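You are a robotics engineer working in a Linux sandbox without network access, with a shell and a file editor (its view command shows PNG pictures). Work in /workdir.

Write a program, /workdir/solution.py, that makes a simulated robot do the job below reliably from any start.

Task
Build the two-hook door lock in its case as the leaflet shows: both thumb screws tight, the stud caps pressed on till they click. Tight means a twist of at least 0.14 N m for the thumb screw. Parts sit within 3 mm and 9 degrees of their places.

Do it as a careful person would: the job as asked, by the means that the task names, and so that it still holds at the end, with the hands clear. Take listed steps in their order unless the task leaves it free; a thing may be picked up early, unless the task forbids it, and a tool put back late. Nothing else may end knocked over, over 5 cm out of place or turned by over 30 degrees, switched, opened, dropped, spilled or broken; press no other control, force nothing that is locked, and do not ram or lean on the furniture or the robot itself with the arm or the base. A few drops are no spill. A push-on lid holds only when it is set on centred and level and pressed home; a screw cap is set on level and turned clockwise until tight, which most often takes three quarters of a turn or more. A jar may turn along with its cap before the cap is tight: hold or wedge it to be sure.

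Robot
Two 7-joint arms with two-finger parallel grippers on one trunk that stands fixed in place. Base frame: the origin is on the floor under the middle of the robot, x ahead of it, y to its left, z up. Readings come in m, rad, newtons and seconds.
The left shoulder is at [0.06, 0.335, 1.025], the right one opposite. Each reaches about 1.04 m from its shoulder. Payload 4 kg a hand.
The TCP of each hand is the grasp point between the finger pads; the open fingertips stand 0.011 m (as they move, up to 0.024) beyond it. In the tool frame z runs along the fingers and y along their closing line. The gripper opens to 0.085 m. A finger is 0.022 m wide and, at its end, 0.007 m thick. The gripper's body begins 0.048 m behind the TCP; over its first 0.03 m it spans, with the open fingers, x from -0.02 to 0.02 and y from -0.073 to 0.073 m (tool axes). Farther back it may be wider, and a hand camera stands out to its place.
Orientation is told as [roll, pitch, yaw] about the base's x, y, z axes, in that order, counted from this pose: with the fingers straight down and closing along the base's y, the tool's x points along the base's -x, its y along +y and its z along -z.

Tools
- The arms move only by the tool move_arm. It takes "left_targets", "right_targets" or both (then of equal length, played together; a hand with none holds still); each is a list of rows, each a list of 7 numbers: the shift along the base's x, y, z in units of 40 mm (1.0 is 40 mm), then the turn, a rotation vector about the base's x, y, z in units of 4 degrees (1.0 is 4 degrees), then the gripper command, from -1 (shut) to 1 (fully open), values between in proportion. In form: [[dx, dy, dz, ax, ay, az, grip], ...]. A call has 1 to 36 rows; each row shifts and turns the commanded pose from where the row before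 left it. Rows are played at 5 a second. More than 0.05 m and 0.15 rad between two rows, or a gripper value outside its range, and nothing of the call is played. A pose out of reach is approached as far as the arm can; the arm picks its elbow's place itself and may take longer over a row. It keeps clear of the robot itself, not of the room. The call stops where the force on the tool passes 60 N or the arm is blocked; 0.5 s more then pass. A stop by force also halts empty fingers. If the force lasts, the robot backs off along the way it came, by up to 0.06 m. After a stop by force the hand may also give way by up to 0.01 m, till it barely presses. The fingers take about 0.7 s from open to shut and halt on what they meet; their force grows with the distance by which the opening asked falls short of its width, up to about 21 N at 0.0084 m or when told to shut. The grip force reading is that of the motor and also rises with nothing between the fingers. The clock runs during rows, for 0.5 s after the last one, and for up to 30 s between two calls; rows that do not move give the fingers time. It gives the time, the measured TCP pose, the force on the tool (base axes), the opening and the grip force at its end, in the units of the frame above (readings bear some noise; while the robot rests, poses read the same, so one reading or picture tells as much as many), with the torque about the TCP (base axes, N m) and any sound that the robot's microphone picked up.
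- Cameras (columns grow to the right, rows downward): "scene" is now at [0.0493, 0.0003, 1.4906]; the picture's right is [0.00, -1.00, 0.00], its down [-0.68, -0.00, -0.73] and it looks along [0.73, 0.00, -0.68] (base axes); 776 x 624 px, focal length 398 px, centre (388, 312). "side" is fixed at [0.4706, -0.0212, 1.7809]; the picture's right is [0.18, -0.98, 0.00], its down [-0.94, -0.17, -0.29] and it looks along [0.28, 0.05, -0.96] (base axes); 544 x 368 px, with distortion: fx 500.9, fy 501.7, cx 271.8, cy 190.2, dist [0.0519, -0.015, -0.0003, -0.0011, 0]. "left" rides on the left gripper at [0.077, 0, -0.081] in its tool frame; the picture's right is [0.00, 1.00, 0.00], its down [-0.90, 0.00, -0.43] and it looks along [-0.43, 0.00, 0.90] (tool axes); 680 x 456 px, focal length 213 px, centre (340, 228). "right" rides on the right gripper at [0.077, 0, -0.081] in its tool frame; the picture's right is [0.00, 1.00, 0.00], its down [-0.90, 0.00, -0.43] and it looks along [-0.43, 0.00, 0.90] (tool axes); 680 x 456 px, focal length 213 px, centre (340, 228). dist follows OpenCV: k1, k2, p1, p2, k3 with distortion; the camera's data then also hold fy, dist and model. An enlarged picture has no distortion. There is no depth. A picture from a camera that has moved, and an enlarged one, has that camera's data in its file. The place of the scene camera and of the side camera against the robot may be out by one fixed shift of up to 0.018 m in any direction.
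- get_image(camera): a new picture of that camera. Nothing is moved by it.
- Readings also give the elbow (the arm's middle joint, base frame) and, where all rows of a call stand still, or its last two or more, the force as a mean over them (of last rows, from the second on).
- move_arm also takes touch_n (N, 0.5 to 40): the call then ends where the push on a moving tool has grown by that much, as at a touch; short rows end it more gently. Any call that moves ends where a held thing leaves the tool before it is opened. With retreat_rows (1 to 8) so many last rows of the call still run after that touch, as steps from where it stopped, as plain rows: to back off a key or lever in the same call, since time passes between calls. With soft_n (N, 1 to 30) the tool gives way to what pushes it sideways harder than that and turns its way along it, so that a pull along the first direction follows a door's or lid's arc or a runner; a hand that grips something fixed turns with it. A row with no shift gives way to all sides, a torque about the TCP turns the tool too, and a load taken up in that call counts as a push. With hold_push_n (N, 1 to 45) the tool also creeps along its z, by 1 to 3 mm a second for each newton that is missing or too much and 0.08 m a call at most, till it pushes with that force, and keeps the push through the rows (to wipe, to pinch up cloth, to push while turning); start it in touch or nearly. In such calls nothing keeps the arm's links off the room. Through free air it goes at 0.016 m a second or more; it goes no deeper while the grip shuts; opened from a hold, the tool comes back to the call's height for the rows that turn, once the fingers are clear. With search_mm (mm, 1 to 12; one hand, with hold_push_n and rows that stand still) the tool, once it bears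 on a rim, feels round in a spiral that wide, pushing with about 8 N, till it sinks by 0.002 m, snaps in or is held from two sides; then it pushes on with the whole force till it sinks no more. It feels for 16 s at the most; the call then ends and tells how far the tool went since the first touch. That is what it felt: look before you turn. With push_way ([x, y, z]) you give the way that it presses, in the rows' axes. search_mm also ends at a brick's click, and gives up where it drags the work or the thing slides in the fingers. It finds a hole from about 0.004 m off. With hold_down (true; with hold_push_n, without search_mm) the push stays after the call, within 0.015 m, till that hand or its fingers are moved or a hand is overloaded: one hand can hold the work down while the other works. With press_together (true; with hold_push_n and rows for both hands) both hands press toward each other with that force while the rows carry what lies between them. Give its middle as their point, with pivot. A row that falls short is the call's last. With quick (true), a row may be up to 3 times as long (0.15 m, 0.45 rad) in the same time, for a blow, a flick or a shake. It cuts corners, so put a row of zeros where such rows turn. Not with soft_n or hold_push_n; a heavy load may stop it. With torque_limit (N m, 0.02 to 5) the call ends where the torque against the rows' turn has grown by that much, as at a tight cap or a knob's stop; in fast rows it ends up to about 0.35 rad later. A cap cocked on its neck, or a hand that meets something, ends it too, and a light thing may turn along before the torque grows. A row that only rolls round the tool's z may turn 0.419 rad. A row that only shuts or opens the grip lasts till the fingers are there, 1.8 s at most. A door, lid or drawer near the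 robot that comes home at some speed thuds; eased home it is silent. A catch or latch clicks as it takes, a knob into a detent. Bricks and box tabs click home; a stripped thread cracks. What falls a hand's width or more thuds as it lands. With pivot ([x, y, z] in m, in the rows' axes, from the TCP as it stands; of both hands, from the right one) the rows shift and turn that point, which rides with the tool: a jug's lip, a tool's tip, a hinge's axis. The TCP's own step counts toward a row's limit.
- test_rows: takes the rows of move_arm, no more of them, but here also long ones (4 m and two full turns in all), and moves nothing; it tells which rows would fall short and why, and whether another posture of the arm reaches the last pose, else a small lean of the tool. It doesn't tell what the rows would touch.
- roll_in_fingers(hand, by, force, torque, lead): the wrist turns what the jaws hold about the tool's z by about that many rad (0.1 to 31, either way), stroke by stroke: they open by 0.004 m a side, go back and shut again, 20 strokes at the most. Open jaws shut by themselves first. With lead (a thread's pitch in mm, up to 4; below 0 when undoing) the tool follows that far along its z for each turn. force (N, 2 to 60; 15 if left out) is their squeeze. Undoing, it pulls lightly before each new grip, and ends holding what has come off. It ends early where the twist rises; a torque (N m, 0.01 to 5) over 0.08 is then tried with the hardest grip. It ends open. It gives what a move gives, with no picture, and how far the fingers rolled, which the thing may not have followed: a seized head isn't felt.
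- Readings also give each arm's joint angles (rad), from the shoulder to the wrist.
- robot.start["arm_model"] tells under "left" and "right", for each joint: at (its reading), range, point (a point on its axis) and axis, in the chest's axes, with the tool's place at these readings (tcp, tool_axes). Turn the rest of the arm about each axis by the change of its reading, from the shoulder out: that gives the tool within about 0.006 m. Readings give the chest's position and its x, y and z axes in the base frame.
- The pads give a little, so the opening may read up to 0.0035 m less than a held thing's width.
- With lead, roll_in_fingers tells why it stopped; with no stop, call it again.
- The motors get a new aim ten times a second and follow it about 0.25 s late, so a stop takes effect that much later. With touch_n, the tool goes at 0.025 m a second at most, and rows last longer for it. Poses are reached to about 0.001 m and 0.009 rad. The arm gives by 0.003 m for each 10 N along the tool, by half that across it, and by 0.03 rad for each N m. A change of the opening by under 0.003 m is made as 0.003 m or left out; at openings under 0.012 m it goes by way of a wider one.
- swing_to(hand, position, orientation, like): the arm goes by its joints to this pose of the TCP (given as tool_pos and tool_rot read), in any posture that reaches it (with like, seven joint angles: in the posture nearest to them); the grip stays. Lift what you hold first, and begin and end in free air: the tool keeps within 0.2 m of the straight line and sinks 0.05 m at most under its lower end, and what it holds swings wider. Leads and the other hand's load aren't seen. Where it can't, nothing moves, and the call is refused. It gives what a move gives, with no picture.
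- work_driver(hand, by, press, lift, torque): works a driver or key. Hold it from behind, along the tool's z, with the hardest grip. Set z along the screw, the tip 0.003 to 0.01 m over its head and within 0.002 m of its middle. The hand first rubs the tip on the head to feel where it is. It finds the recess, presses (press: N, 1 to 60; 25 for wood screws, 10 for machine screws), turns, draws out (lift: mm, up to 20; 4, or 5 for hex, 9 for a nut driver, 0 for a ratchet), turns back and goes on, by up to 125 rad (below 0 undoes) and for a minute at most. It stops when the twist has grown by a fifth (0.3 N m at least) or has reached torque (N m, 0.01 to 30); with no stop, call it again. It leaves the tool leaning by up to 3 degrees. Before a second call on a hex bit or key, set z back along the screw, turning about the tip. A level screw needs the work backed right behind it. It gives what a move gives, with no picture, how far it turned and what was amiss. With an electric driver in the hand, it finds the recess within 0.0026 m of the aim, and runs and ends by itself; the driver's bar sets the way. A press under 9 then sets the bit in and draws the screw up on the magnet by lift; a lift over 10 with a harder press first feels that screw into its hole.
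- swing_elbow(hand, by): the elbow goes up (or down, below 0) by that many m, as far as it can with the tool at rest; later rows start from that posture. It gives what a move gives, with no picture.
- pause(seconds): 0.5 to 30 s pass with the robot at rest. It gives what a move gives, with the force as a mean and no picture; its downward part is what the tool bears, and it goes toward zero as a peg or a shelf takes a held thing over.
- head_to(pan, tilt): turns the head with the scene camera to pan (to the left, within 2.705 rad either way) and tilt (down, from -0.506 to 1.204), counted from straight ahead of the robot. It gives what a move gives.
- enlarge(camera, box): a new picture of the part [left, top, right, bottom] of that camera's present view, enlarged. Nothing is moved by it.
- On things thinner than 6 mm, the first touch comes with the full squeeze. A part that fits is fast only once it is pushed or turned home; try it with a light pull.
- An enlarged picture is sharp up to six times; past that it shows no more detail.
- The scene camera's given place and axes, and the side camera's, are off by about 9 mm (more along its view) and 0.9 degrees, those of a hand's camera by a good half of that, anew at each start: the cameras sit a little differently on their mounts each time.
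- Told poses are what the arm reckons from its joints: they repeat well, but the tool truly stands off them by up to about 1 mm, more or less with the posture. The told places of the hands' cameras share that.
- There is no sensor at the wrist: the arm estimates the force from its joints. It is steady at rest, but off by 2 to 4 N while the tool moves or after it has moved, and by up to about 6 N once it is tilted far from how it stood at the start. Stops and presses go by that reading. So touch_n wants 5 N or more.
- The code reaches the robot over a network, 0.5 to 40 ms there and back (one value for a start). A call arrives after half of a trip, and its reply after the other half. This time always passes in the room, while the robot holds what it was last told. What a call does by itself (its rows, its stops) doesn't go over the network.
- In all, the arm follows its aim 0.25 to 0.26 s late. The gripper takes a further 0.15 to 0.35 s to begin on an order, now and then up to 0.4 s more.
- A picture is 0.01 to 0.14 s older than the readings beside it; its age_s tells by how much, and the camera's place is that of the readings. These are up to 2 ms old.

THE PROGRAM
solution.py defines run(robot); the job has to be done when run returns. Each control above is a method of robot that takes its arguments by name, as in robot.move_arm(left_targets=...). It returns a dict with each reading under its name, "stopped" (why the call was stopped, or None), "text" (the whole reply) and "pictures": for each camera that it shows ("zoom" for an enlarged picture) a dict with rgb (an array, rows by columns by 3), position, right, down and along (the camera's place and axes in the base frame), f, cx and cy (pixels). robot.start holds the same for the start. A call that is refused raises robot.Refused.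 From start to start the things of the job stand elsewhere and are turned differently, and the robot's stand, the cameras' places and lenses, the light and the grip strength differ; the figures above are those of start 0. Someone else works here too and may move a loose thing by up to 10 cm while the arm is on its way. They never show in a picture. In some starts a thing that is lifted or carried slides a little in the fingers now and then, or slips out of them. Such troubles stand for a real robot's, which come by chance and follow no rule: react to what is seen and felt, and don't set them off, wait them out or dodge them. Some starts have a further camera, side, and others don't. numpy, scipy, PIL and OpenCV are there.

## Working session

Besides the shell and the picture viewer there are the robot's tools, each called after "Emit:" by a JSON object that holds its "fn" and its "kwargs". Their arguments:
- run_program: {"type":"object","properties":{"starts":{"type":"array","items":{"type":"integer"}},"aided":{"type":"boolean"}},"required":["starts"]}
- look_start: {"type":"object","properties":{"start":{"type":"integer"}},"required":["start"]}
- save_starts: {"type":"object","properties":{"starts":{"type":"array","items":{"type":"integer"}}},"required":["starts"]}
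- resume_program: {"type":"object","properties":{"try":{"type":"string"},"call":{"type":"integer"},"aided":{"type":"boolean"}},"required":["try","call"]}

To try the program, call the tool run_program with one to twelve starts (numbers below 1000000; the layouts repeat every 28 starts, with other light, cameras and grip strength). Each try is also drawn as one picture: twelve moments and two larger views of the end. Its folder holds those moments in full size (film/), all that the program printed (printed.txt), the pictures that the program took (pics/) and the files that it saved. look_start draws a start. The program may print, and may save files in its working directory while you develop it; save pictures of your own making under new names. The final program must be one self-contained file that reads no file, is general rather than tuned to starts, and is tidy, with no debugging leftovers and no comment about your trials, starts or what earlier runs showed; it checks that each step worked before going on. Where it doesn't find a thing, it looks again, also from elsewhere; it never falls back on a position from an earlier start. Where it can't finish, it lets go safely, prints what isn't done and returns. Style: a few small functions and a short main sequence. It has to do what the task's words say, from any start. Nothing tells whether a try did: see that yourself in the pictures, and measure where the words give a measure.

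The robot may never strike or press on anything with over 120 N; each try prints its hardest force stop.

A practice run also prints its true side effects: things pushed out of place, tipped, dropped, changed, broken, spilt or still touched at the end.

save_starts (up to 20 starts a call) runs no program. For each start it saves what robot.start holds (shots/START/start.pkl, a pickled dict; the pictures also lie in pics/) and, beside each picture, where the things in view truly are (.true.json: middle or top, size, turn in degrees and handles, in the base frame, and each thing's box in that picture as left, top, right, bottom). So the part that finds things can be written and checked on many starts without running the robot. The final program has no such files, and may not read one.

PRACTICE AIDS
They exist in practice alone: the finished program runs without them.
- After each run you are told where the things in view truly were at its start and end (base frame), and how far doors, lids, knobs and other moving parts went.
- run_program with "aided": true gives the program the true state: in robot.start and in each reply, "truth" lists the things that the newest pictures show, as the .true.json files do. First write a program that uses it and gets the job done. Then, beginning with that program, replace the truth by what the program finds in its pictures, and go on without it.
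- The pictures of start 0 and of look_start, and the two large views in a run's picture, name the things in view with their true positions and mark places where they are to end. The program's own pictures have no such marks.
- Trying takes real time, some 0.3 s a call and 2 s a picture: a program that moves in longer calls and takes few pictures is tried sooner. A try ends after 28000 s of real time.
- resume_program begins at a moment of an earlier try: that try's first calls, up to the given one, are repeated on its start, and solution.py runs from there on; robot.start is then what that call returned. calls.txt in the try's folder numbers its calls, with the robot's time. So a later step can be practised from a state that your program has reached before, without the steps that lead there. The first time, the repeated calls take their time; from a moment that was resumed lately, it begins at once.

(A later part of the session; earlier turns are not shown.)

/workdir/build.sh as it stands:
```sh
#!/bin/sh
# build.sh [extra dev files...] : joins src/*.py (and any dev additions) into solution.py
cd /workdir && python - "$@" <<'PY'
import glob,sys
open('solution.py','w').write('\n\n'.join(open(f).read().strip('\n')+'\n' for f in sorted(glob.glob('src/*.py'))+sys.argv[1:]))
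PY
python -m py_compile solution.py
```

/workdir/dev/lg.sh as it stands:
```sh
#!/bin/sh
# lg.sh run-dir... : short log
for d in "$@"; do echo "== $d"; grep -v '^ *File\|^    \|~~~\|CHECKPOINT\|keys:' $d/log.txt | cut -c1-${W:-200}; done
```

```bash
cd /workdir && ./build.sh dev/harness.py
```

```text
(no output)
```

Emit:
{"fn": "run_program", "kwargs": {"starts": [1,2,8,6]}}

```text
start 1: the program ran to its end; ended at 3100 s after 1519 calls; force stops 0; side effects: none; picture: runs/015_start1/film.png
truly, at the start (base frame, m): lock case middle [0.689, -0.089, 0.754], turned -86.0 degrees; lock hook middle [0.532, 0.236, 0.748], turned 54.0 degrees; guide block middle [0.808, 0.047, 0.748], turned 85.0 degrees; lock hook middle [0.645, 0.084, 0.748], turned 36.0 degrees; guide block middle [0.6, 0.009, 0.748], turned -9.0 degrees; drive hub middle [0.721, 0.093, 0.748], turned -179.0 degrees; strike plunger middle [0.673, 0.375, 0.745], turned 137.0 degrees; detent block middle [0.646, 0.204, 0.747], turned 115.0 degrees; drive bar middle [0.707, 0.23, 0.753], turned -88.0 degrees; faceplate middle [0.524, -0.097, 0.749], turned -99.0 degrees; lock cover middle [0.784, 0.232, 0.764], turned -88.0 degrees; square spindle middle [0.785, -0.355, 0.765], turned -90.0 degrees; backplate middle [0.754, -0.459, 0.744], turned -1.0 degrees; key cylinder middle [0.779, -0.034, 0.751], turned 39.0 degrees; thumb lever middle [0.552, -0.352, 0.748], turned 51.0 degrees; pull handle middle [0.644, -0.321, 0.761], turned -84.0 degrees
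truly, at the end (base frame, m): lock case middle [0.549, 0.051, 0.754], turned 89.0 degrees; lock hook middle [0.567, 0.113, 0.751], turned 90.0 degrees; guide block middle [0.526, 0.083, 0.751], turned -92.0 degrees; lock hook middle [0.566, -0.003, 0.751], turned 89.0 degrees; guide block middle [0.525, 0.019, 0.751], turned -90.0 degrees; drive hub middle [0.549, 0.051, 0.751], turned 90.0 degrees; strike plunger middle [0.569, 0.022, 0.748], turned 90.0 degrees; detent block middle [0.561, 0.079, 0.75], turned 89.0 degrees; drive bar middle [0.538, 0.05, 0.755], turned -91.0 degrees; faceplate middle [0.565, 0.051, 0.752], turned 89.0 degrees; lock cover middle [0.547, 0.051, 0.775], turned 89.0 degrees; square spindle middle [0.555, 0.051, 0.764], turned -90.0 degrees; backplate middle [0.544, 0.052, 0.768], turned 89.0 degrees; key cylinder middle [0.551, 0.019, 0.775], turned 89.0 degrees; thumb lever middle [0.555, 0.061, 0.781], turned 89.0 degrees; pull handle middle [0.531, 0.051, 0.794], turned -91.0 degrees
Trouble: the hook does not go in.
Trouble: the hook does not go in.
Trouble: the lever slipped out of the fingers.
Trouble: the lever slipped out of the fingers.
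Trouble: the lever does not go in.
Trouble: the lever slipped out of the fingers.
Trouble: the cap slipped out of the fingers.
Trouble: the fingers did not close on the cap.
Trouble: the fingers did not close on the cap.
Trouble: the fingers did not close on the cap.
Trouble: the fingers did not close on the cap.
The lock is built.

start 2: the program ran to its end; ended at 1131 s after 585 calls; force stops 0; side effects: none; picture: runs/015_start2/film.png
truly, at the start (base frame, m): lock case middle [0.7, -0.15, 0.754], turned -90.0 degrees; lock hook middle [0.631, 0.229, 0.748], turned -171.0 degrees; guide block middle [0.638, -0.017, 0.748], turned -42.0 degrees; lock hook middle [0.629, 0.071, 0.748], turned -172.0 degrees; guide block middle [0.633, -0.227, 0.748], turned 59.0 degrees; drive hub middle [0.607, -0.143, 0.748], turned 50.0 degrees; strike plunger middle [0.542, 0.061, 0.745], turned -99.0 degrees; detent block middle [0.6, -0.09, 0.747], turned 154.0 degrees; drive bar middle [0.698, 0.105, 0.753], turned -101.0 degrees; faceplate middle [0.536, -0.126, 0.749], turned -91.0 degrees; lock cover middle [0.753, 0.201, 0.761], turned -88.0 degrees; square spindle middle [0.785, -0.455, 0.765], turned -90.0 degrees; backplate middle [0.723, -0.393, 0.744], turned -86.0 degrees; key cylinder middle [0.827, -0.531, 0.751], turned -129.0 degrees; thumb lever middle [0.547, -0.327, 0.748], turned 70.0 degrees; pull handle middle [0.594, -0.399, 0.761], turned -85.0 degrees
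truly, at the end (base frame, m): lock case middle [0.7, -0.15, 0.754], turned 90.0 degrees; lock hook middle [0.718, -0.087, 0.751], turned 88.0 degrees; guide block middle [0.677, -0.118, 0.751], turned -90.0 degrees; lock hook middle [0.718, -0.203, 0.751], turned 88.0 degrees; guide block middle [0.677, -0.182, 0.751], turned -90.0 degrees; drive hub middle [0.7, -0.149, 0.751], turned 89.0 degrees; strike plunger middle [0.72, -0.179, 0.748], turned 90.0 degrees; detent block middle [0.712, -0.122, 0.75], turned 90.0 degrees; drive bar middle [0.689, -0.148, 0.755], turned -90.0 degrees; faceplate middle [0.716, -0.15, 0.752], turned 90.0 degrees; lock cover middle [0.578, 0.101, 0.754], turned 90.0 degrees; square spindle middle [0.785, -0.455, 0.765], turned -90.0 degrees; backplate middle [0.723, -0.393, 0.744], turned -86.0 degrees; key cylinder middle [0.827, -0.531, 0.751], turned -129.0 degrees; thumb lever middle [0.547, -0.327, 0.748], turned 70.0 degrees; pull handle middle [0.594, -0.399, 0.761], turned -85.0 degrees
Trouble: the fingers did not close on the plunger.
Trouble: the fingers did not close on the cover.
Trouble: the fingers did not close on the cover.
Trouble: the fingers did not close on the cover.
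Trouble: the fingers did not close on the cover.
Trouble: the fingers did not close on the cover.
Trouble: the fingers did not close on the cover.
Not done: fit the cover, fit the screw, fit the screw, tighten the screws, fit the backplate, fit the spindle, fit the lever, fit the cylinder, fit the handle, fit the cap, fit the cap.

start 8: the program ran to its end; ended at 2519 s after 1225 calls; force stops 0; side effects: none; picture: runs/015_start8/film.png
truly, at the start (base frame, m): lock case middle [0.688, -0.133, 0.754], turned -91.0 degrees; lock hook middle [0.501, 0.045, 0.748], turned 176.0 degrees; guide block middle [0.544, 0.1, 0.748], turned -140.0 degrees; lock hook middle [0.63, 0.093, 0.748], turned -61.0 degrees; guide block middle [0.733, 0.261, 0.748], turned 51.0 degrees; drive hub middle [0.616, -0.059, 0.748], turned 36.0 degrees; strike plunger middle [0.535, 0.236, 0.745], turned 64.0 degrees; detent block middle [0.617, 0.018, 0.747], turned -62.0 degrees; drive bar middle [0.704, 0.099, 0.753], turned -90.0 degrees; faceplate middle [0.558, -0.102, 0.749], turned -92.0 degrees; lock cover middle [0.847, 0.161, 0.76], turned -20.0 degrees; square spindle middle [0.785, -0.455, 0.765], turned -90.0 degrees; backplate middle [0.702, -0.35, 0.744], turned 71.0 degrees; key cylinder middle [0.622, -0.298, 0.751], turned 63.0 degrees; thumb lever middle [0.904, -0.427, 0.748], turned -112.0 degrees; pull handle middle [0.625, -0.497, 0.761], turned 172.0 degrees
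truly, at the end (base frame, m): lock case middle [0.664, -0.148, 0.754], turned 72.0 degrees; lock hook middle [0.664, -0.204, 0.751], turned 72.0 degrees; guide block middle [0.632, -0.172, 0.751], turned -108.0 degrees; lock hook middle [0.7, -0.094, 0.751], turned 72.0 degrees; guide block middle [0.652, -0.111, 0.751], turned 72.0 degrees; drive hub middle [0.664, -0.148, 0.751], turned 72.0 degrees; strike plunger middle [0.674, -0.181, 0.748], turned 72.0 degrees; detent block middle [0.684, -0.125, 0.75], turned 72.0 degrees; drive bar middle [0.653, -0.145, 0.755], turned 72.0 degrees; faceplate middle [0.679, -0.154, 0.752], turned 72.0 degrees; lock cover middle [0.662, -0.147, 0.775], turned 72.0 degrees; square spindle middle [0.669, -0.15, 0.764], turned -109.0 degrees; backplate middle [0.66, -0.146, 0.768], turned 72.0 degrees; key cylinder middle [0.657, -0.178, 0.775], turned -109.0 degrees; thumb lever middle [0.672, -0.139, 0.781], turned 72.0 degrees; pull handle middle [0.648, -0.142, 0.794], turned 71.0 degrees
Trouble: the detent does not go in.
Trouble: the detent does not go in.
Trouble: the detent does not go in.
Trouble: the cap is not where it was.
Trouble: no hand can take the lever there.
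Trouble: no hand can take the lever there.
Trouble: the lever is not where it was.
Trouble: the fingers did not close on the lever.
The lock is built.

start 6: the program ran to its end; ended at 1666 s after 750 calls; force stops 0; side effects: none; picture: runs/015_start6/film.png
truly, at the start (base frame, m): lock case middle [0.694, -0.2, 0.754], turned -88.0 degrees; lock hook middle [0.784, -0.113, 0.748], turned 10.0 degrees; guide block middle [0.644, 0.2, 0.748], turned 106.0 degrees; lock hook middle [0.538, 0.111, 0.748], turned 13.0 degrees; guide block middle [0.497, -0.052, 0.748], turned -93.0 degrees; drive hub middle [0.531, 0.202, 0.748], turned 76.0 degrees; strike plunger middle [0.605, -0.127, 0.745], turned 145.0 degrees; detent block middle [0.565, 0.265, 0.747], turned -32.0 degrees; drive bar middle [0.683, 0.094, 0.753], turned -99.0 degrees; faceplate middle [0.547, -0.156, 0.749], turned -88.0 degrees; lock cover middle [0.759, 0.082, 0.764], turned -99.0 degrees; square spindle middle [0.785, -0.455, 0.765], turned -90.0 degrees; backplate middle [0.719, -0.43, 0.744], turned -96.0 degrees; key cylinder middle [0.633, -0.308, 0.751], turned 171.0 degrees; thumb lever middle [0.867, -0.428, 0.748], turned 109.0 degrees; pull handle middle [0.654, -0.523, 0.761], turned -84.0 degrees
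truly, at the end (base frame, m): lock case middle [0.695, -0.2, 0.754], turned -88.0 degrees; lock hook middle [0.681, -0.264, 0.751], turned -88.0 degrees; guide block middle [0.72, -0.232, 0.751], turned 92.0 degrees; lock hook middle [0.677, -0.148, 0.751], turned -88.0 degrees; guide block middle [0.718, -0.167, 0.751], turned -88.0 degrees; drive hub middle [0.695, -0.2, 0.751], turned -88.0 degrees; strike plunger middle [0.674, -0.173, 0.748], turned -88.0 degrees; detent block middle [0.686, -0.23, 0.75], turned -88.0 degrees; drive bar middle [0.708, -0.2, 0.755], turned 92.0 degrees; faceplate middle [0.68, -0.201, 0.752], turned -88.0 degrees; lock cover middle [0.698, -0.2, 0.775], turned -88.0 degrees; square spindle middle [0.69, -0.2, 0.764], turned 1.0 degrees; backplate middle [0.701, -0.2, 0.768], turned -87.0 degrees; key cylinder middle [0.692, -0.168, 0.775], turned -86.0 degrees; thumb lever middle [0.691, -0.211, 0.781], turned -83.0 degrees; pull handle middle [0.713, -0.199, 0.794], turned 92.0 degrees
Trouble: the bar slipped out of the fingers.
Trouble: the handle does not go in.
The lock is built.
```

```bash
cd /workdir && W=230 dev/lg.sh runs/015_start1 | grep -v '   fit \|reach True' | head -170
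```

```text
== runs/015_start1
0s c0 o0 STEP 1 get_ready
8s c1 o0   ELBOW [0.2042, 0.4171, 1.41] [0.2303, -0.511, 1.3641]
18s c7 o0    gauge 0.82
32s c15 o0    gauge 0.83
32s c15 o0 STEP 2 survey
55s c39 o0 SURVEY wanted 22 found 22
55s c39 o0 STEP 3 set_up_case
55s c39 o0 PICK guide [600.4   9.  740. ] [  0.    0.  168.8]
91s c48 o1   picked right 18 open 18.0 cost 3.9 stance [ 601.    9.  801. -278.   -0.    0.] goal [ 610. -200.  740.] [  0.   0. -30.]
91s c48 o1   SETDOWN guide [ 610. -200.  740.] [  0.   0. -30.]
112s c56 o2 PICK faceplate [530.5 -99.3 740. ] [ -0.   -0.  -98.9]
145s c67 o3   picked right 4 open 3.6 cost 7.6 stance [512. -96. 801. -99.   0.  -0.] goal [ 580. -360.  740.] [ 0.  0. 90.]
145s c67 o3   SETDOWN faceplate [ 580. -360.  740.] [ 0.  0. 90.]
166s c76 o4 PICK case [690.6 -90.7 740. ] [  0.    0.  -85.6]
184s c83 o5   text: move_arm stopped in row 2 (right hand): the held thing left the tool; the commanded pose is now the measured one
187s c85 o5   picked right 62 open 62.0 cost 4.2 stance [690. -89. 794. -85.   0.  -0.] goal [550.  50. 740.] [ 0.  0. 90.]
187s c85 o5   SETDOWN case [550.  50. 740.] [ 0.  0. 90.]
210s c93 o6 STEP 4 fit_part plunger
210s c93 o6 PICK plunger [674.  375.7 740. ] [  0.    0.  136.9]
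239s c105 o7   picked left 12 open 12.0 cost 1.4 stance [672. 374. 804. 227.  -0.  -0.] goal [570.6  21.1 743. ] [ 0.  0. 90.]
246s c110 o9    touch plunger [-0.  -0.5  1.2 -0.1  0.   0.1] level -0.2
248s c111 o9    pressed True [-0.  -0.5  1.1 -0.1  0.   0.1] [-5.0, 3.2, 11.6]
253s c116 o11   VERIFY plunger 0.65 [ 0.2 -0.4 -0.5  0.6  0.2 -1. ] level [ 0.2 -0.6 -1. ]
253s c116 o11 STEP 5 fit_part detent
253s c116 o11 PICK detent [648.1 202.9 740. ] [  0.    0.  116.3]
278s c127 o12   picked left 16 open 16.0 cost 1.4 stance [646. 203. 804. 205.   0.  -0.] goal [560.8  79.9 743. ] [ 0.   0.  89.9]
288s c136 o14    touch detent [-0.2 -0.3  2.7 -0.4  0.2  0.2] level -0.2
290s c137 o14    pressed False [-0.4 -0.6  2.6 -0.3  0.3  0.2] [-2.1, 1.2, 11.5]
297s c144 o16    touch detent [ 0.4 -0.6  3.1  0.  -0.4 -0.3] level -0.2
298s c145 o16    pressed False [ 0.  -1.3  2.5 -0.4 -0.1 -0.4] [-3.4, 1.1, 12.9]
307s c153 o18    touch detent [-0.  -0.2  1.7 -0.1 -0.1 -0.1] level -0.3
308s c154 o18    pressed True [-0.1 -0.4  1.5 -0.3  0.1 -0.1] [-4.4, 2.0, 11.6]
313s c159 o20   VERIFY detent 0.70 [-0.5  0.  -0.5  0.5 -0.1  0.1] level [-0.5 -0.3  0. ]
313s c159 o20 STEP 6 fit_part guide
313s c159 o20 PICK guide [ 610.3 -199.7  740. ] [  0.   0. -30.]
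333s c169 o21   picked right 18 open 18.0 cost 2.2 stance [ 606. -207.  804. -121.    0.   -0.] goal [526.4  18.8 743. ] [ 0.  0. 90.]
350s c178 o23    touch guide [ 0.  -0.3  2.4  0.1  0.1 -0.2] level -0.6
351s c179 o23    pressed False [ 0.2 -0.5  2.2 -0.2 -0.1 -0.2] [-3.4, -1.8, 11.6]
366s c190 o25    touch guide [-0.   0.   2.1 -0.1 -0.2 -0.1] level -0.6
367s c191 o25    pressed False [ 0.3 -0.4  2.  -0.3 -0.2 -0.2] [-3.2, -3.4, 11.6]
380s c201 o27    touch guide [-0.4 -0.9  2.3  0.1 -0.1  0.3] level -0.4
382s c202 o27    pressed False [-0.3 -0.8  2.3  0.  -0.1  0.2] [-1.5, -2.0, 11.9]
397s c214 o29    touch guide [ 0.4 -0.   2.5  0.2  0.   0.1] level -0.5
398s c215 o29    pressed False [ 0.3 -0.   2.3 -0.1 -0.2  0.3] [-5.0, -2.2, 13.0]
408s c223 o31    touch guide [-0.6 -0.6  2.1  0.   0.1 -0.1] level -0.7
410s c224 o31    pressed False [-0.6 -0.5  1.9 -0.3  0.  -0.1] [-1.9, -2.4, 12.7]
420s c232 o33    touch guide [ 0.4  0.2  1.9  0.2 -0.1  0.1] level -0.8
421s c233 o33    pressed True [ 0.4  0.2  1.9  0.2  0.  -0. ] [-3.9, -1.4, 12.2]
426s c238 o35   VERIFY guide 0.83 [ 0.  -0.1  0.3  0.4  0.   0.1] level [ 0.  -0.3  0.2]
426s c238 o35 STEP 7 fit_part guide
426s c238 o35 PICK guide [810.1  45.9 740. ] [ 0.   0.  85.5]
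460s c250 o36   picked left 18 open 18.0 cost 7.1 stance [791.  48. 804.  -5. -20.  -0.] goal [525.3  82.7 743. ] [ -0.   -0.  -90.5]
481s c258 o38    touch guide [ 0.2 -0.3  0.5  0.   0.  -0.1] level -0.2
481s c258 o38    pressed True [ 0.2 -0.3  0.5  0.   0.  -0.1] [-0.9, -0.5, 0.8]
485s c262 o40   VERIFY guide 0.72 [ 0.5  0.4  0.1  1.5  0.2 -0.4] level [ 0.5  0.3 -0.8]
485s c262 o40 STEP 8 fit_part hub
485s c262 o40 PICK hub [722.   97.3 740. ] [  -0.    -0.  -178.9]
496s c269 o41   picked left 34.8 open 34.8 cost 3.2 stance [716.  92. 803. 181.   0.   0.] goal [554.3  50.7 743. ] [ 0.   0.  89.6]
514s c280 o43    touch hub [-0.1 -0.1  1.2 -0.2 -0.2  0.1] level -0.1
515s c281 o43    pressed True [-0.2 -0.1  1.  -0.5 -0.2  0.1] [-2.2, 2.1, 10.9]
520s c286 o45   VERIFY hub 0.70 [-0.4 -0.2  0.7  0.6 -0.3  0.4] level [-0.  -0.3  0.3]
520s c286 o45 STEP 9 fit_part hook
520s c286 o45 PICK hook [634.5  90.5 740. ] [ 0.   0.  36.3]
533s c294 o46   picked left 22 open 22.0 cost 1.6 stance [634.  91. 804. 126.   0.  -0.] goal [553.6  -7.5 743. ] [ 0.   0.  89.5]
545s c301 o48    touch hook [-0.4 -0.4  0.2  0.   0.  -0.1] level -0.1
545s c301 o48    pressed True [-0.4 -0.4  0.2  0.   0.  -0.1] [-1.7, -0.3, 1.1]
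549s c305 o50   VERIFY hook 0.72 [-0.4 -0.4  0.4 -0.1 -0.2 -0.2] level [-0.4 -0.2 -0.2]
549s c305 o50 STEP 10 fit_part hook
549s c305 o50 PICK hook [519.7 239.5 740. ] [ 0.   0.  54.2]
567s c315 o51   picked left 22 open 22.0 cost 2.4 stance [520. 239. 805. 144.   0.   0.] goal [554.5 108.9 743. ] [ 0.   0.  89.6]
580s c323 o53    touch hook [ 0.   0.3  3.2 -0.3 -0.2 -0.2] level 0.0
581s c324 o53    pressed False [ 0.1  0.2  2.7 -0.4  0.4 -0.4] [-4.3, 2.6, 11.9]
590s c331 o55    touch hook [-0.3 -0.2  2.9  0.2 -0.1  0.1] level -0.3
591s c332 o55    pressed False [-0.1 -0.4  2.4  0.1  0.3  0.1] [-4.0, 2.7, 11.8]
604s c342 o57    touch hook [ 0.4  0.4  3.1  0.3 -0.   0.1] level -0.1
605s c343 o57    pressed False [0.5 0.3 2.6 0.2 0.3 0. ] [-2.8, 2.5, 11.0]
614s c350 o59    touch hook [ 0.3 -0.5  2.9 -0.4 -0.1  0.1] level -0.3
615s c351 o59    pressed False [ 0.4 -0.7  2.5 -0.5  0.3  0. ] [-4.1, 3.4, 11.2]
630s c363 o61    touch hook [ 0.4  0.   3.1 -0.2 -0.1 -0.1] level -0.2
632s c364 o61    pressed False [ 0.5 -0.1  2.7 -0.3  0.1 -0.1] [-4.6, 4.1, 12.7]
645s c374 o63    touch hook [-0.5 -0.3  2.7 -0.1 -0.1  0.3] level -0.2
646s c375 o63    pressed False [-0.2 -0.5  2.  -0.2  0.3  0.2] [-4.6, 2.4, 11.7]
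649s c377 o63 TROUBLE the hook does not go in
649s c377 o63   SETDOWN hook [670. 100. 740.] [0. 0. 0.]
690s c410 o64 SURVEY wanted ['hook'] found [('hook', '[671.4 100.3 740. ] [0.  0.  0.1]')]
707s c415 o65 PICK hook [670.2 100.  740.2] [ 0.  0. -0.]
732s c424 o66   picked left 22 open 22.0 cost 2.4 stance [670. 100. 805.  90.   0.  -0.] goal [554.7 108.5 743. ] [ 0.   0.  89.5]
751s c435 o68    touch hook [ 0.6  0.2  3.2  0.1  0.2 -0.1] level 0.1
752s c436 o68    pressed False [ 0.8 -0.3  2.4  0.1  0.7 -0.1] [-4.1, 2.5, 11.1]
767s c448 o70    touch hook [-0.1 -0.1  3.1  0.2 -0.1 -0. ] level -0.2
769s c449 o70    pressed False [ 0.  -0.4  2.7 -0.1  0.3 -0.1] [-5.2, 1.6, 11.7]
777s c456 o72    touch hook [0.  0.6 3.  0.  0.4 0.2] level -0.2
779s c457 o72    pressed False [0.  0.5 2.7 0.2 0.3 0.1] [-7.3, 3.8, 11.7]
789s c465 o74    touch hook [ 0.2 -0.7  3.   0.1  0.  -0.5] level -0.4
790s c466 o74    pressed False [ 0.3 -0.7  2.5 -0.3  0.4 -0.5] [-2.1, 3.0, 11.8]
800s c474 o76    touch hook [ 0.7 -0.1  3.1 -0.1 -0.  -0. ] level -0.3
802s c475 o76    pressed False [ 0.8 -0.2  2.7 -0.1  0.1  0.1] [-3.5, 4.6, 10.6]
810s c482 o78    touch hook [-0.6 -0.3  2.8  0.  -0.3 -0. ] level -0.3
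812s c483 o78    pressed False [-0.5 -0.2  2.4 -0.   0.1 -0.1] [-2.7, 1.8, 10.3]
814s c485 o78 TROUBLE the hook does not go in
814s c485 o78   SETDOWN hook [670. 100. 740.] [0. 0. 0.]
849s c516 o79 SURVEY wanted ['hook'] found [('hook', '[670.8  99.6 740. ] [0.  0.  0.2]')]
865s c521 o80 PICK hook [670.1  99.9 740.1] [0. 0. 0.]
890s c530 o81   picked left 22 open 22.0 cost 2.4 stance [670. 100. 806.  90.   0.  -0.] goal [554.8 108.4 743. ] [ 0.   0.  89.6]
903s c537 o83    touch hook [ 0.4 -0.2  3.1 -0.  -0.   0. ] level 0.2
904s c538 o83    pressed False [ 0.5 -0.2  2.1 -0.1  0.4  0. ] [-3.1, 4.6, 11.1]
913s c545 o85    touch hook [ 0.2 -0.1  2.4  0.   0.  -0.1] level -0.3
915s c546 o85    pressed False [ 0.2 -0.4  1.9 -0.2  0.4 -0.3] [-4.3, 1.5, 10.4]
926s c555 o87    touch hook [ 0.3  0.6  2.8  0.1  0.  -0.2] level -0.2
928s c556 o87    pressed False [ 0.3  0.4  2.3 -0.   0.5 -0.3] [-4.2, 1.1, 10.9]
938s c564 o89    touch hook [ 0.5 -0.4  2.6 -0.1  0.3 -0.3] level -0.1
939s c565 o89    pressed False [ 0.6 -0.9  2.1 -0.4  0.8 -0.4] [-4.2, 3.4, 10.0]
948s c572 o91    touch hook [ 0.9 -0.1  3.  -0.4  0.3 -0.2] level -0.2
949s c573 o91    pressed False [ 1.  -0.2  2.5 -0.3  0.5 -0.3] [-4.8, 4.2, 11.0]
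959s c581 o93    touch hook [-0.6  0.1  2.7  0.1 -0.   0.3] level -0.1
960s c582 o93    pressed True [-0.5 -0.2  1.8  0.1  0.4  0.3] [-4.9, 2.6, 12.4]
966s c587 o95   VERIFY hook 0.74 [ 0.   0.2  0.3  0.  -0.1  1. ] level [0.  0.4 1. ]
966s c587 o95 STEP 11 fit_part bar
966s c587 o95 PICK bar [708.4 230.4 749.5] [-2.  -2.5 91.6]
996s c598 o96   picked left 13 open 13.2 cost 2.0 stance [706. 230. 812.  91.  -0.  -2.] goal [537.6  50.1 752. ] [ 0.   0.  89.6]
1005s c604 o98    touch bar [-0.1 -0.5  1.2  0.   0.1  0.1] level -0.1
1006s c605 o98    pressed True [-0.3 -0.6  0.8 -0.2  0.1  0.1] [-3.3, 0.3, 10.8]
1011s c610 o100   VERIFY bar 0.88 [-0.6 -0.5  0.8  0.  -0.   0. ] level [-0.4 -0.5  0. ]
1011s c610 o100 STEP 12 fit_part faceplate
1011s c610 o100 PICK faceplate [ 580.6 -360.4  740. ] [ 0.  0. 90.]
1048s c624 o101   picked right 4 open 3.6 cost 1.4 stance [ 598. -359.  804. -270.   -0.    0.] goal [560.4  50.  743. ] [ 0.   0.  89.6]
1058s c629 o103    touch faceplate [-0.3 -0.5 -0.6 -0.1  0.2  0. ] level -0.4
1058s c629 o103    pressed True [-0.3 -0.5 -0.6 -0.1  0.2  0. ] [-0.9, 0.3, -0.5]
1061s c633 o105   VERIFY faceplate 0.93 [ 0.2 -0.6  0.1 -0.8  0.1 -0. ] level [ 0.1 -0.4 -0. ]
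1061s c633 o105 STEP 13 fit_part cover
1061s c633 o105 PICK cover [785.7 231.8 749.6] [ -0.5  -0.3 -88.7]
1104s c647 o106   picked left 58 open 56.8 cost 10.5 stance [785. 231. 809.  92.  20.  -0.] goal [547.7  49.5 761. ] [ 0.   0.  89.7]
1124s c654 o108    touch cover [-0.1 -0.2  0.9  0.1 -0.3  0.2] level -0.8
1126s c655 o108    pressed True [-0.1 -0.3  0.8  0.2 -0.3  0.1] [-3.5, 0.6, 8.4]
1130s c660 o110   VERIFY cover 0.91 [ 0.2 -0.5  0.1 -0.  -0.3  0. ] level [ 0.4 -0.5  0. ]
1130s c660 o110 STEP 14 fit_part screw
1130s c660 o110 PICK screw [617.9 -62.1 740. ] [0. 0. 0.]
1147s c669 o111   picked left 19.8 open 20.0 cost 1.4 stance [618. -61. 809. 209.  -0.   0.] goal [531.7 -45.2 756.2] [ 0.   0.  59.5]
1161s c678 o113    touch screw [-1.1  0.6 -0.3  0.1  0.1 -0.2] level -0.8
1161s c678 o113    pressed True [-1.1  0.6 -0.3  0.1  0.1 -0.2] [-0.7, -4.0, 1.7]
1164s c682 o115   VERIFY screw 0.68 [-0.3 -0.3  0.1  0.  -0.4 -0.5] level [-0.5 -0.3 -0.4]
1164s c682 o115 STEP 15 fit_part screw
1164s c682 o115 PICK screw [ 736.4 -274.2  740. ] [0.  0.  0.1]
1193s c694 o116   picked right 19.8 open 20.0 cost 2.2 stance [ 735. -273.  809. -149.    0.    0.] goal [533.4 147.4 756.2] [ 0.   0.  59.5]
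1202s c700 o118    touch screw [ 0.  -0.   2.8  0.2  0.1 -0. ] level -0.7
1204s c701 o118    pressed True [-0.3 -0.1 -1.6 -0.   0.  -0. ] [-4.2, -4.2, 8.0]
1208s c706 o120   VERIFY screw 0.69 [ 0.3 -0.4  0.3 -0.1 -0.3  0.4] level [ 0.1 -0.3  0.4]
1208s c706 o120 STEP 16 tighten_screws
1297s c717 o121   text: roll_in_fingers fingers rolled: 17.977 | strokes: 6
1297s c717 o121    rolled 31 0.22 [534.1 146.8 794.8] [0.1, 0.29, -0.07] None
1368s c718 o121   text: roll_in_fingers fingers rolled: 15.708 | strokes: 6
1368s c718 o121    rolled 31 0.22 [533.4 147.3 791.6] [0.07, 0.07, -0.13] None
1406s c719 o121   text: roll_in_fingers fingers rolled: 4.573 | strokes: 4 | stopped: the twist at the wrist rose to the torque asked for
1406s c719 o121    rolled 31 0.22 [533.7 146.9 791.5] [-0.09, -0.08, 0.04] None
1418s c720 o121   text: roll_in_fingers fingers rolled: 0.14 | strokes: 2 | stopped: the twist at the wrist rose to the torque asked for
1418s c720 o121    rolled 1.5 0.22 [533.6 147.2 791.5] [0.01, 0.0, -0.06] None
1421s c724 o123   VERIFY screw 0.68 [ 0.3 -0.4 -0.6 -0.2  0.   0.2] level [ 0.1 -0.4  0. ]
1492s c732 o124   text: roll_in_fingers fingers rolled: 14.486 | strokes: 6
1492s c732 o124    rolled 31 0.22 [531. -45. 795.] [0.11, 0.16, -0.21] None
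1563s c733 o124   text: roll_in_fingers fingers rolled: 15.533 | strokes: 6
1563s c733 o124    rolled 31 0.22 [530.8 -44.9 793.8] [-0.25, 0.26, -0.05] None
1622s c734 o124   text: roll_in_fingers fingers rolled: 8.098 | strokes: 6 | stopped: the twist at the wrist rose to the torque asked for
1622s c734 o124    rolled 31 0.22 [530.5 -45.5 793.4] [0.09, -0.15, -0.09] None
1634s c735 o124   text: roll_in_fingers fingers rolled: 0.035 | strokes: 2 | stopped: the twist at the wrist rose to the torque asked for
1634s c735 o124    rolled 1.5 0.22 [530.7 -44.8 793.8] [0.03, 0.05, -0.08] None
1638s c739 o126   VERIFY screw 0.71 [ 0.3 -0.3 -0.1 -0.1  0.1  0.2] level [ 0.3 -0.3  0.1]
1638s c739 o126 STEP 17 fit_part backplate
1638s c739 o126 PICK backplate [ 755.9 -462.8  740. ] [ 0.  0. -1.]
1658s c749 o127   picked right 48 open 48.0 cost 2.0 stance [ 754. -460.  798. -181.   -0.   -0.] goal [544.4  50.7 764. ] [ 0.   0.  89.3]
```

View /workdir/runs/015_start1/film.png

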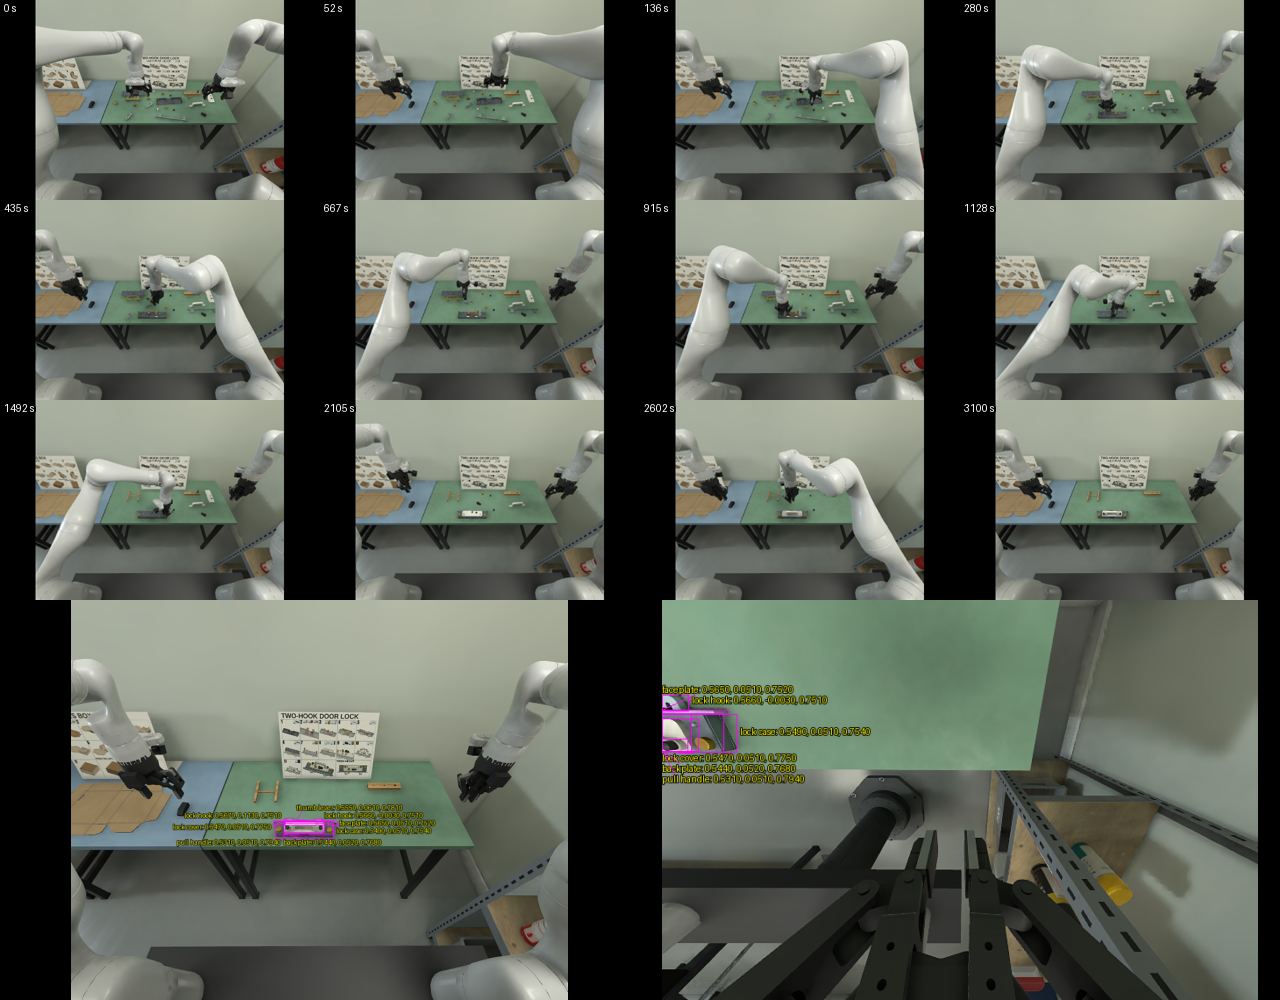

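```bash
cd /workdir && W=200 dev/lg.sh runs/015_start1 | grep -v '   fit ' | awk '/STEP 17/{f=1} f' | grep -v 'pressed' | cut -c1-170 | head -150
```

```text
1638s c739 o126 STEP 17 fit_part backplate
1638s c739 o126 PICK backplate [ 755.9 -462.8  740. ] [ 0.  0. -1.]
1654s c747 o127    reach True level -0.7->-0.3 gap 2.3 off [-0.  -0.1 -0.2  0.   0.2  0.1]
1658s c749 o127   picked right 48 open 48.0 cost 2.0 stance [ 754. -460.  798. -181.   -0.   -0.] goal [544.4  50.7 764. ] [ 0.   0.  89.3]
1674s c758 o129    touch backplate [ 0.3 -0.8  0.7  0.  -0.   0. ] level -0.2
1681s c764 o131   VERIFY backplate 0.85 [ 0.5  0.   0.3  0.2  0.  -0. ] level [ 0.3  0.  -0. ]
1681s c764 o131 STEP 18 fit_part spindle
1681s c764 o131 PICK spindle [ 787.1 -358.   744. ] [ 0.   0.  89.5]
1693s c770 o132    reach True level -0.6->-0.6 gap 35.9 off [ 0.5 -0.6  0.5 -0.2  0.1  0.5]
1696s c772 o132   picked right 8 open 8.0 cost 2.6 stance [ 780. -355.  837. -179.   10.    0.] goal [555.   50.6 743. ] [ 0.   0.  89.5]
1711s c779 o134    touch spindle [ 0.8  0.1 -0.3  0.2  0.1 -0. ] level -0.8
1715s c783 o136   VERIFY spindle 0.77 [-0.1 -0.4  0.2  0.1  0.3  0.5] level [ 0.2 -0.3  0.8]
1715s c783 o136 STEP 19 fit_part lever
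1715s c783 o136 PICK lever [ 544.8 -361.8  740. ] [ 0.   0.  50.6]
1743s c792 o137    reach True level -1.1->0.0 gap 1.5 off [ 0.3 -0.1 -0.3  0.   0.  -0.3]
1746s c794 o137   picked right 19 open 18.8 cost 1.4 stance [ 546. -361.  801. -310.    0.    0.] goal [555.1  50.  773. ] [ 0.  0. 90.]
1748s c795 o137   text: move_arm stopped in row 5 (right hand): the held thing left the tool; the commanded pose is now the measured one
1748s c795 o137 TROUBLE the lever slipped out of the fingers
1776s c821 o137 SURVEY wanted ['lever'] found [('lever', '[ 525.7 -264.9  756. ] [176.1 -37.3  -0. ]')]
1780s c823 o138 PICK lever [ 525.2 -264.1  756.4] [176.3 -36.4  -0. ]
1802s c831 o139    reach True level 0.0->-2.1 gap 3.1 off [-0.3 -0.2 -0.1 -0.1  0.   0.1]
1805s c833 o139   picked right 40.5 open 40.0 cost 33.6 stance [ 543. -249.  798. -294.   60.   -0.] goal [ 550.  -260.   749.4] [-90.4  -9.2  23.5]
1805s c833 o139   SETDOWN lever [ 550.  -260.   749.4] [-90.4  -9.2  23.5]
1821s c841 o140 PICK lever [ 550.2 -259.9  749.4] [-90.4  -9.2  23.5]
1832s c846 o141    reach True level -2.1->-1.9 gap 0.6 off [ 0.7  0.1  0.3  0.  -0.3  0.4]
1835s c848 o141   picked right 40.5 open 40.4 cost 13.2 stance [ 554. -231.  800. -245.   60.   11.] goal [ 550. -260.  740.] [0. 0. 0.]
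1835s c848 o141   SETDOWN lever [ 550. -260.  740.] [0. 0. 0.]
1839s c849 o141   text: move_arm stopped in row 15 (right hand): the held thing left the tool; the commanded pose is now the measured one
1839s c849 o141 TROUBLE the lever slipped out of the fingers
1875s c879 o141 SURVEY wanted ['lever'] found [('lever', '[ 512.9 -211.4  740. ] [ 0.   0.  10.4]')]
1880s c881 o142 PICK lever [ 513.2 -210.3  756.2] [179.3  16.    0. ]
1900s c888 o143    reach True level 0.0->-1.9 gap 5.4 off [ 0.9 -0.  -0.3  0.   0.   0. ]
1904s c890 o143   picked right 40.5 open 40.4 cost 33.6 stance [ 520. -191.  803.  -80.  -30.   -0.] goal [ 670.  -170.   749.4] [ -11.6  113.7 -110.4]
1904s c890 o143   SETDOWN lever [ 670.  -170.   749.4] [ -11.6  113.7 -110.4]
1925s c898 o144 PICK lever [ 670.8 -170.3  749.4] [ -11.6  113.7 -110.4]
1939s c904 o145    reach True level -1.9->-1.5 gap 1.7 off [-0.3 -0.  -0.6  0.4  0.  -0.1]
1942s c906 o145   picked right 40.5 open 40.0 cost 15.6 stance [ 665. -196.  804. -247.  -30.  -10.] goal [ 700. -170.  740.] [  -0.   -0. -150.]
1942s c906 o145   SETDOWN lever [ 700. -170.  740.] [  -0.   -0. -150.]
1954s c912 o146 PICK lever [ 700.1 -169.9  740. ] [  -0.   -0. -150.]
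1970s c919 o147    reach True level -1.5->-0.1 gap 1.6 off [-0.2  0.1 -0.2  0.3  0.3  0.2]
1973s c921 o147   picked right 19 open 18.8 cost 1.4 stance [ 701. -170.  802. -150.   -0.   -0.] goal [555.1  50.  773. ] [ 0.  0. 90.]
1994s c932 o149    touch lever [ 1.2 -0.4 13.8  0.2 -0.1  0.2] level -0.8
2004s c941 o151    touch lever [ 0.7 -0.9 13.2 -0.2 -0.2  0.3] level -1.1
2016s c951 o153    touch lever [ 0.7 -0.4 13.3  0.   0.1 -0.1] level -0.9
2026s c960 o155    touch lever [ 0.2 -0.4 13.5  0.  -0.2  0.1] level -0.8
2039s c971 o157    touch lever [ 0.6 -0.2 13.6 -0.3 -0.   0. ] level -1.0
2054s c984 o159    touch lever [-0.1 -0.2 13.8 -0.1 -0.3  0.1] level -0.8
2058s c987 o159 TROUBLE the lever does not go in
2058s c987 o159   SETDOWN lever [670.  10. 740.] [  -0.   -0. -120.]
2094s c1017 o160 SURVEY wanted 7 found 7
2160s c1039 o165 PICK lever [668.4  10.4 756.2] [  89.9 -155.9   -0. ]
2188s c1049 o166    reach True level 0.0->-0.1 gap 1.8 off [-0.1 -0.5 -0.1  0.1  0.1  0.1]
2191s c1051 o166   picked left 19 open 18.8 cost 41.9 stance [668.  10. 801.  60.  -0.   0.] goal [670.  10. 756.] [173.9 -46.6  -0. ]
2191s c1051 o166   SETDOWN lever [670.  10. 756.] [173.9 -46.6  -0. ]
2206s c1059 o167 PICK lever [670.7  10.  756. ] [173.9 -46.6  -0. ]
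2232s c1067 o168    reach True level 0.0->-2.0 gap 5.6 off [-0.3  0.4  0.  -0.1  0.2  0.3]
2236s c1069 o168   picked right 40.5 open 40.4 cost 33.1 stance [ 672.  -11.  804. -300.  -30.    0.] goal [700.  -20.  749.4] [-20.3 125.6 127.3]
2236s c1069 o168   SETDOWN lever [700.  -20.  749.4] [-20.3 125.6 127.3]
2252s c1072 o168   text: move_arm heard: thud | stopped in row 4 (right hand): the held thing left the tool; the commanded pose is now the measured one
2252s c1072 o168 TROUBLE the lever slipped out of the fingers
2278s c1098 o168 SURVEY wanted ['lever'] found [('lever', '[636.6  -0.3 756. ] [  8.3 179.8   0. ]')]
2292s c1102 o169 PICK lever [636.   -0.4 756.4] [  7.9 179.8   0. ]
2321s c1112 o170    reach True level 0.0->-0.2 gap 2.0 off [-0.3  0.3  0.  -0.  -0.1 -0. ]
2325s c1114 o170   picked left 19 open 18.8 cost 42.1 stance [636.   0. 802. 175.   0.   0.] goal [670.  10. 756.] [173.9  46.6   0. ]
2325s c1114 o170   SETDOWN lever [670.  10. 756.] [173.9  46.6   0. ]
2343s c1122 o171 PICK lever [670.3  10.2 756. ] [173.9  46.6   0. ]
2369s c1129 o172    reach True level -0.2->-1.9 gap 5.5 off [ 0.4 -0.4 -0.3 -0.3 -0.1  0.1]
2372s c1131 o172   picked left 40.5 open 40.4 cost 33.0 stance [672.  30. 804. 300. -30.  -0.] goal [700.   40.  749.4] [ -20.3 -125.6  127.3]
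2372s c1131 o172   SETDOWN lever [700.   40.  749.4] [ -20.3 -125.6  127.3]
2398s c1139 o173 PICK lever [700.4  40.6 749.4] [ -20.3 -125.6  127.3]
2424s c1149 o174    reach True level 0.0->-1.2 gap 0.6 off [0.4 0.2 0.1 0.2 0.3 0.1]
2427s c1151 o174   picked right 40.5 open 40.4 cost 13.2 stance [685.  17. 800. -95.  60.  11.] goal [700.  70. 740.] [  0.   0. -30.]
2427s c1151 o174   SETDOWN lever [700.  70. 740.] [  0.   0. -30.]
2452s c1159 o175 PICK lever [699.8  70.8 740. ] [  0.   0. -30.]
2477s c1167 o176    reach True level -1.9->0.1 gap 1.0 off [ 0.1 -0.2  0.3 -0.1  0.1  0. ]
2480s c1169 o176   picked left 19 open 18.8 cost 1.4 stance [700.  72. 801. 151.  -0.   0.] goal [555.2  49.8 773. ] [ 0.   0.  89.8]
2495s c1176 o178    touch lever [-0.1 -0.4  1.1 -0.4 -0.  -0.1] level -0.4
2501s c1182 o180   VERIFY lever 0.83 [-0.4 -1.1  0.5 -0.1  0.   0.5] level [-0.6 -1.1  0.5]
2501s c1182 o180 STEP 20 fit_part cylinder
2501s c1182 o180 PICK cylinder [779.7 -34.8 740.2] [ 0.   0.  39.2]
2517s c1189 o181    reach True level -0.4->-1.4 gap 11.8 off [-0.6  0.3 -0.2  0.   0.2  0.2]
2520s c1191 o181   picked left 17 open 16.8 cost 4.0 stance [770. -30. 813. 159.  20.   0.] goal [551.9  19.4 764. ] [ 0.   0.  89.3]
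2537s c1201 o183    touch cylinder [ 0.4  0.   0.6  0.1  0.  -0.1] level -0.7
2540s c1205 o185   VERIFY cylinder 0.77 [ 0.5 -0.1 -0.2 -0.7 -0.3 -0.2] level [ 0.5  0.1 -0.2]
2540s c1205 o185 STEP 21 fit_part handle
2540s c1205 o185 PICK handle [ 644.  -322.1  740.1] [ 0.   0.  95.8]
2568s c1218 o186    reach True level -1.2->-1.2 gap 27.7 off [ 0.  -0.2 -0.1  0.   0.   0.1]
2572s c1220 o186   picked right 14 open 14.0 cost 1.4 stance [ 644. -323.  828. -264.   -1.   -0.] goal [531.7  51.5 773. ] [ 0.   0.  89.2]
2589s c1231 o188    touch handle [-0.3 -0.   0.5 -0.1 -0.2  0. ] level -0.3
2592s c1235 o190   VERIFY handle 0.61 [ 0.8 -0.7  0.4 -0.1 -0.3 -0. ] level [ 1.1 -0.7  0. ]
2592s c1235 o190 STEP 22 fit_part cap
2592s c1235 o190 PICK cap [ 597.2 -122.7  740.1] [0.  0.  0.1]
2609s c1242 o191    reach True level -0.2->-0.2 gap 1.4 off [-0.2  0.  -0.3 -0.2  0.  -0.1]
2612s c1244 o191   picked right 14 open 14.0 cost 1.4 stance [ 597. -122.  802. -150.   -0.    0.] goal [531.6 -11.4 781. ] [  -0.    -0.  -120.9]
2628s c1251 o193    touch cap [ 0.4 -0.3  1.4 -0.   0.  -0.2] level -0.3
2629s c1252 o193   text: move_arm heard: snap
2634s c1257 o195   VERIFY cap 0.95 [ 0.7 -0.5  0.8  0.   0.1  0. ] level [ 1.1 -0.5 -0. ]
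2634s c1257 o195 STEP 23 fit_part cap
2634s c1257 o195 PICK cap [ 760.5 -106.2  740.1] [ 0.   0.  15.1]
2652s c1264 o196    reach True level -0.4->-0.8 gap 2.1 off [-0.5 -0.   0.4 -0.1 -0.  -0.2]
2655s c1266 o196   picked right 14 open 14.0 cost 2.7 stance [ 758. -109.  803. -135.   10.    0.] goal [532.9 112.6 781. ] [ 0.   0.  59.3]
2657s c1267 o196   text: move_arm stopped in row 8 (right hand): the held thing left the tool; the commanded pose is now the measured one
2657s c1267 o196 TROUBLE the cap slipped out of the fingers
2684s c1293 o196 SURVEY wanted ['cap'] found [('cap', '[657.4 -60.6 740. ] [ 0.   0.  -0.2]')]
2688s c1295 o197 PICK cap [655.6 -53.4 747. ] [ 62.   73.7 -62. ]
2708s c1302 o198    reach True level 0.0->-1.9 gap 0.8 off [ 0.7 -0.7  0.3  0.2 -0.1 -0.1]
2710s c1303 o198   text: move_arm stopped in row 3 (right hand): the held thing left the tool; the commanded pose is now the measured one
2710s c1303 o198 TROUBLE the fingers did not close on the cap
2738s c1329 o198 SURVEY wanted ['cap'] found [('cap', '[660.5 -40.9 747. ] [ 101.9   40.6 -101.9]')]
2743s c1331 o199 PICK cap [660.7 -41.9 747.1] [ 107.    34.2 -107. ]
2770s c1339 o200    reach True level 0.0->-2.0 gap 0.8 off [-0.2  1.   0.2  0.1  0.   0.2]
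2771s c1340 o200   text: move_arm stopped in row 3 (left hand): the held thing left the tool; the commanded pose is now the measured one
2771s c1340 o200 TROUBLE the fingers did not close on the cap
2796s c1365 o200 SURVEY wanted ['cap', 'rack', 'stand'] found [('rack', '[760.4 231.6 740. ] [ 0.   0.  91.5]'), ('cap', '[667.4 -45.3 747. ] [ 119.3   15.6 -119.3]'), ('
2802s c1367 o201 PICK cap [668.  -46.3 747.1] [ 120.    14.5 -120. ]
2812s c1373 o202    reach True level 0.0->-0.2 gap 1.0 off [ 0.3 -0.4  0.1  0.  -0.1  0.3]
2816s c1375 o202   picked right 14 open 13.6 cost 21.2 stance [ 663.  -47.  801. -166.   -0.   -0.] goal [670. -50. 747.] [-110.4   29.6  110.4]
2816s c1375 o202   SETDOWN cap [670. -50. 747.] [-110.4   29.6  110.4]
2830s c1383 o203 PICK cap [670.9 -50.2 747. ] [-110.4   29.6  110.4]
2865s c1393 o204    reach True level -0.2->-0.4 gap 0.8 off [-0.6  0.6  0.1  0.1  0.1 -0.1]
2868s c1395 o204   picked right 14 open 13.6 cost 21.2 stance [ 666.  -48.  800. -210.   -0.    0.] goal [670. -50. 747.] [-69.3  69.3  69.3]
2868s c1395 o204   SETDOWN cap [670. -50. 747.] [-69.3  69.3  69.3]
2883s c1403 o205 PICK cap [670.2 -51.1 747. ] [-69.3  69.3  69.3]
2914s c1413 o206    reach True level 0.0->-1.7 gap 0.7 off [ 0.4  0.4  0.1 -0.1 -0.1  0.3]
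2916s c1414 o206 TROUBLE the fingers did not close on the cap
2945s c1441 o206 SURVEY wanted ['cap'] found [('cap', '[ 670.9 -111.7  747. ] [-125.2    4.4  125.2]')]
2950s c1443 o207 PICK cap [ 670.7 -112.1  747.1] [-125.2    4.5  125.2]
2977s c1452 o208    reach True level 0.0->-1.9 gap 0.7 off [ 0.3 -0.5  0.4  0.1  0.1  0.2]
2980s c1454 o208   picked right 14 open 13.6 cost 18.0 stance [ 649. -111.  802.   -4.  -30.    0.] goal [ 670. -110.  740.] [ 0.  0. 90.]
2980s c1454 o208   SETDOWN cap [ 670. -110.  740.] [ 0.  0. 90.]
2990s c1457 o208   ELBOW [0.2299, 0.3252, 1.4101] [0.4179, -0.5421, 1.0867]
2992s c1459 o209   ELBOW [0.2299, 0.3252, 1.4101] [0.4229, -0.54, 1.0607]
2995s c1460 o209   ELBOW [0.2299, 0.3252, 1.4101] [0.4241, -0.5401, 1.0489]
2996s c1461 o209   ELBOW [0.2299, 0.3252, 1.4101] [0.4241, -0.5388, 1.0511]
2998s c1462 o209   ELBOW [0.2299, 0.3252, 1.4101] [0.419, -0.5419, 1.0828]
2998s c1462 o209 PICK cap [ 670.6 -110.7  740. ] [ 0.  0. 90.]
3018s c1468 o210    reach False level -1.9->-1.9 gap 1.2 off [ 0.5  0.6 -2.8 -0.  -0.1  0.1]
3018s c1468 o210 TROUBLE the fingers did not close on the cap
3046s c1494 o210 SURVEY wanted ['cap'] found [('cap', '[ 670.7 -110.5  740. ] [ 0.  0. -0.]')]
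3050s c1496 o211 PICK cap [ 670.6 -110.   740.1] [ 0.   0.  20.1]
3058s c1501 o212    reach True level 0.0->-0.2 gap 1.4 off [ 0.3 -0.1 -0.2  0.   0.1  0.1]
3062s c1503 o212   picked right 14 open 14.0 cost 1.6 stance [ 670. -111.  802. -130.   -0.   -0.] goal [532.9 112.6 781. ] [  -0.    -0.  -120.7]
3079s c1510 o214    touch cap [ 0.2 -0.2  2.5  0.1 -0.2  0.2] level -0.2
3081s c1511 o214   text: move_arm heard: snap
3086s c1516 o216   VERIFY cap 0.87 [ 0.6 -0.3  0.8 -0.  -0.  -0. ] level [ 1.1 -0.3 -0. ]
3086s c1516 o216 STEP 24 withdraw
3100s c1519 o216 END real 5651 cpu 156
```

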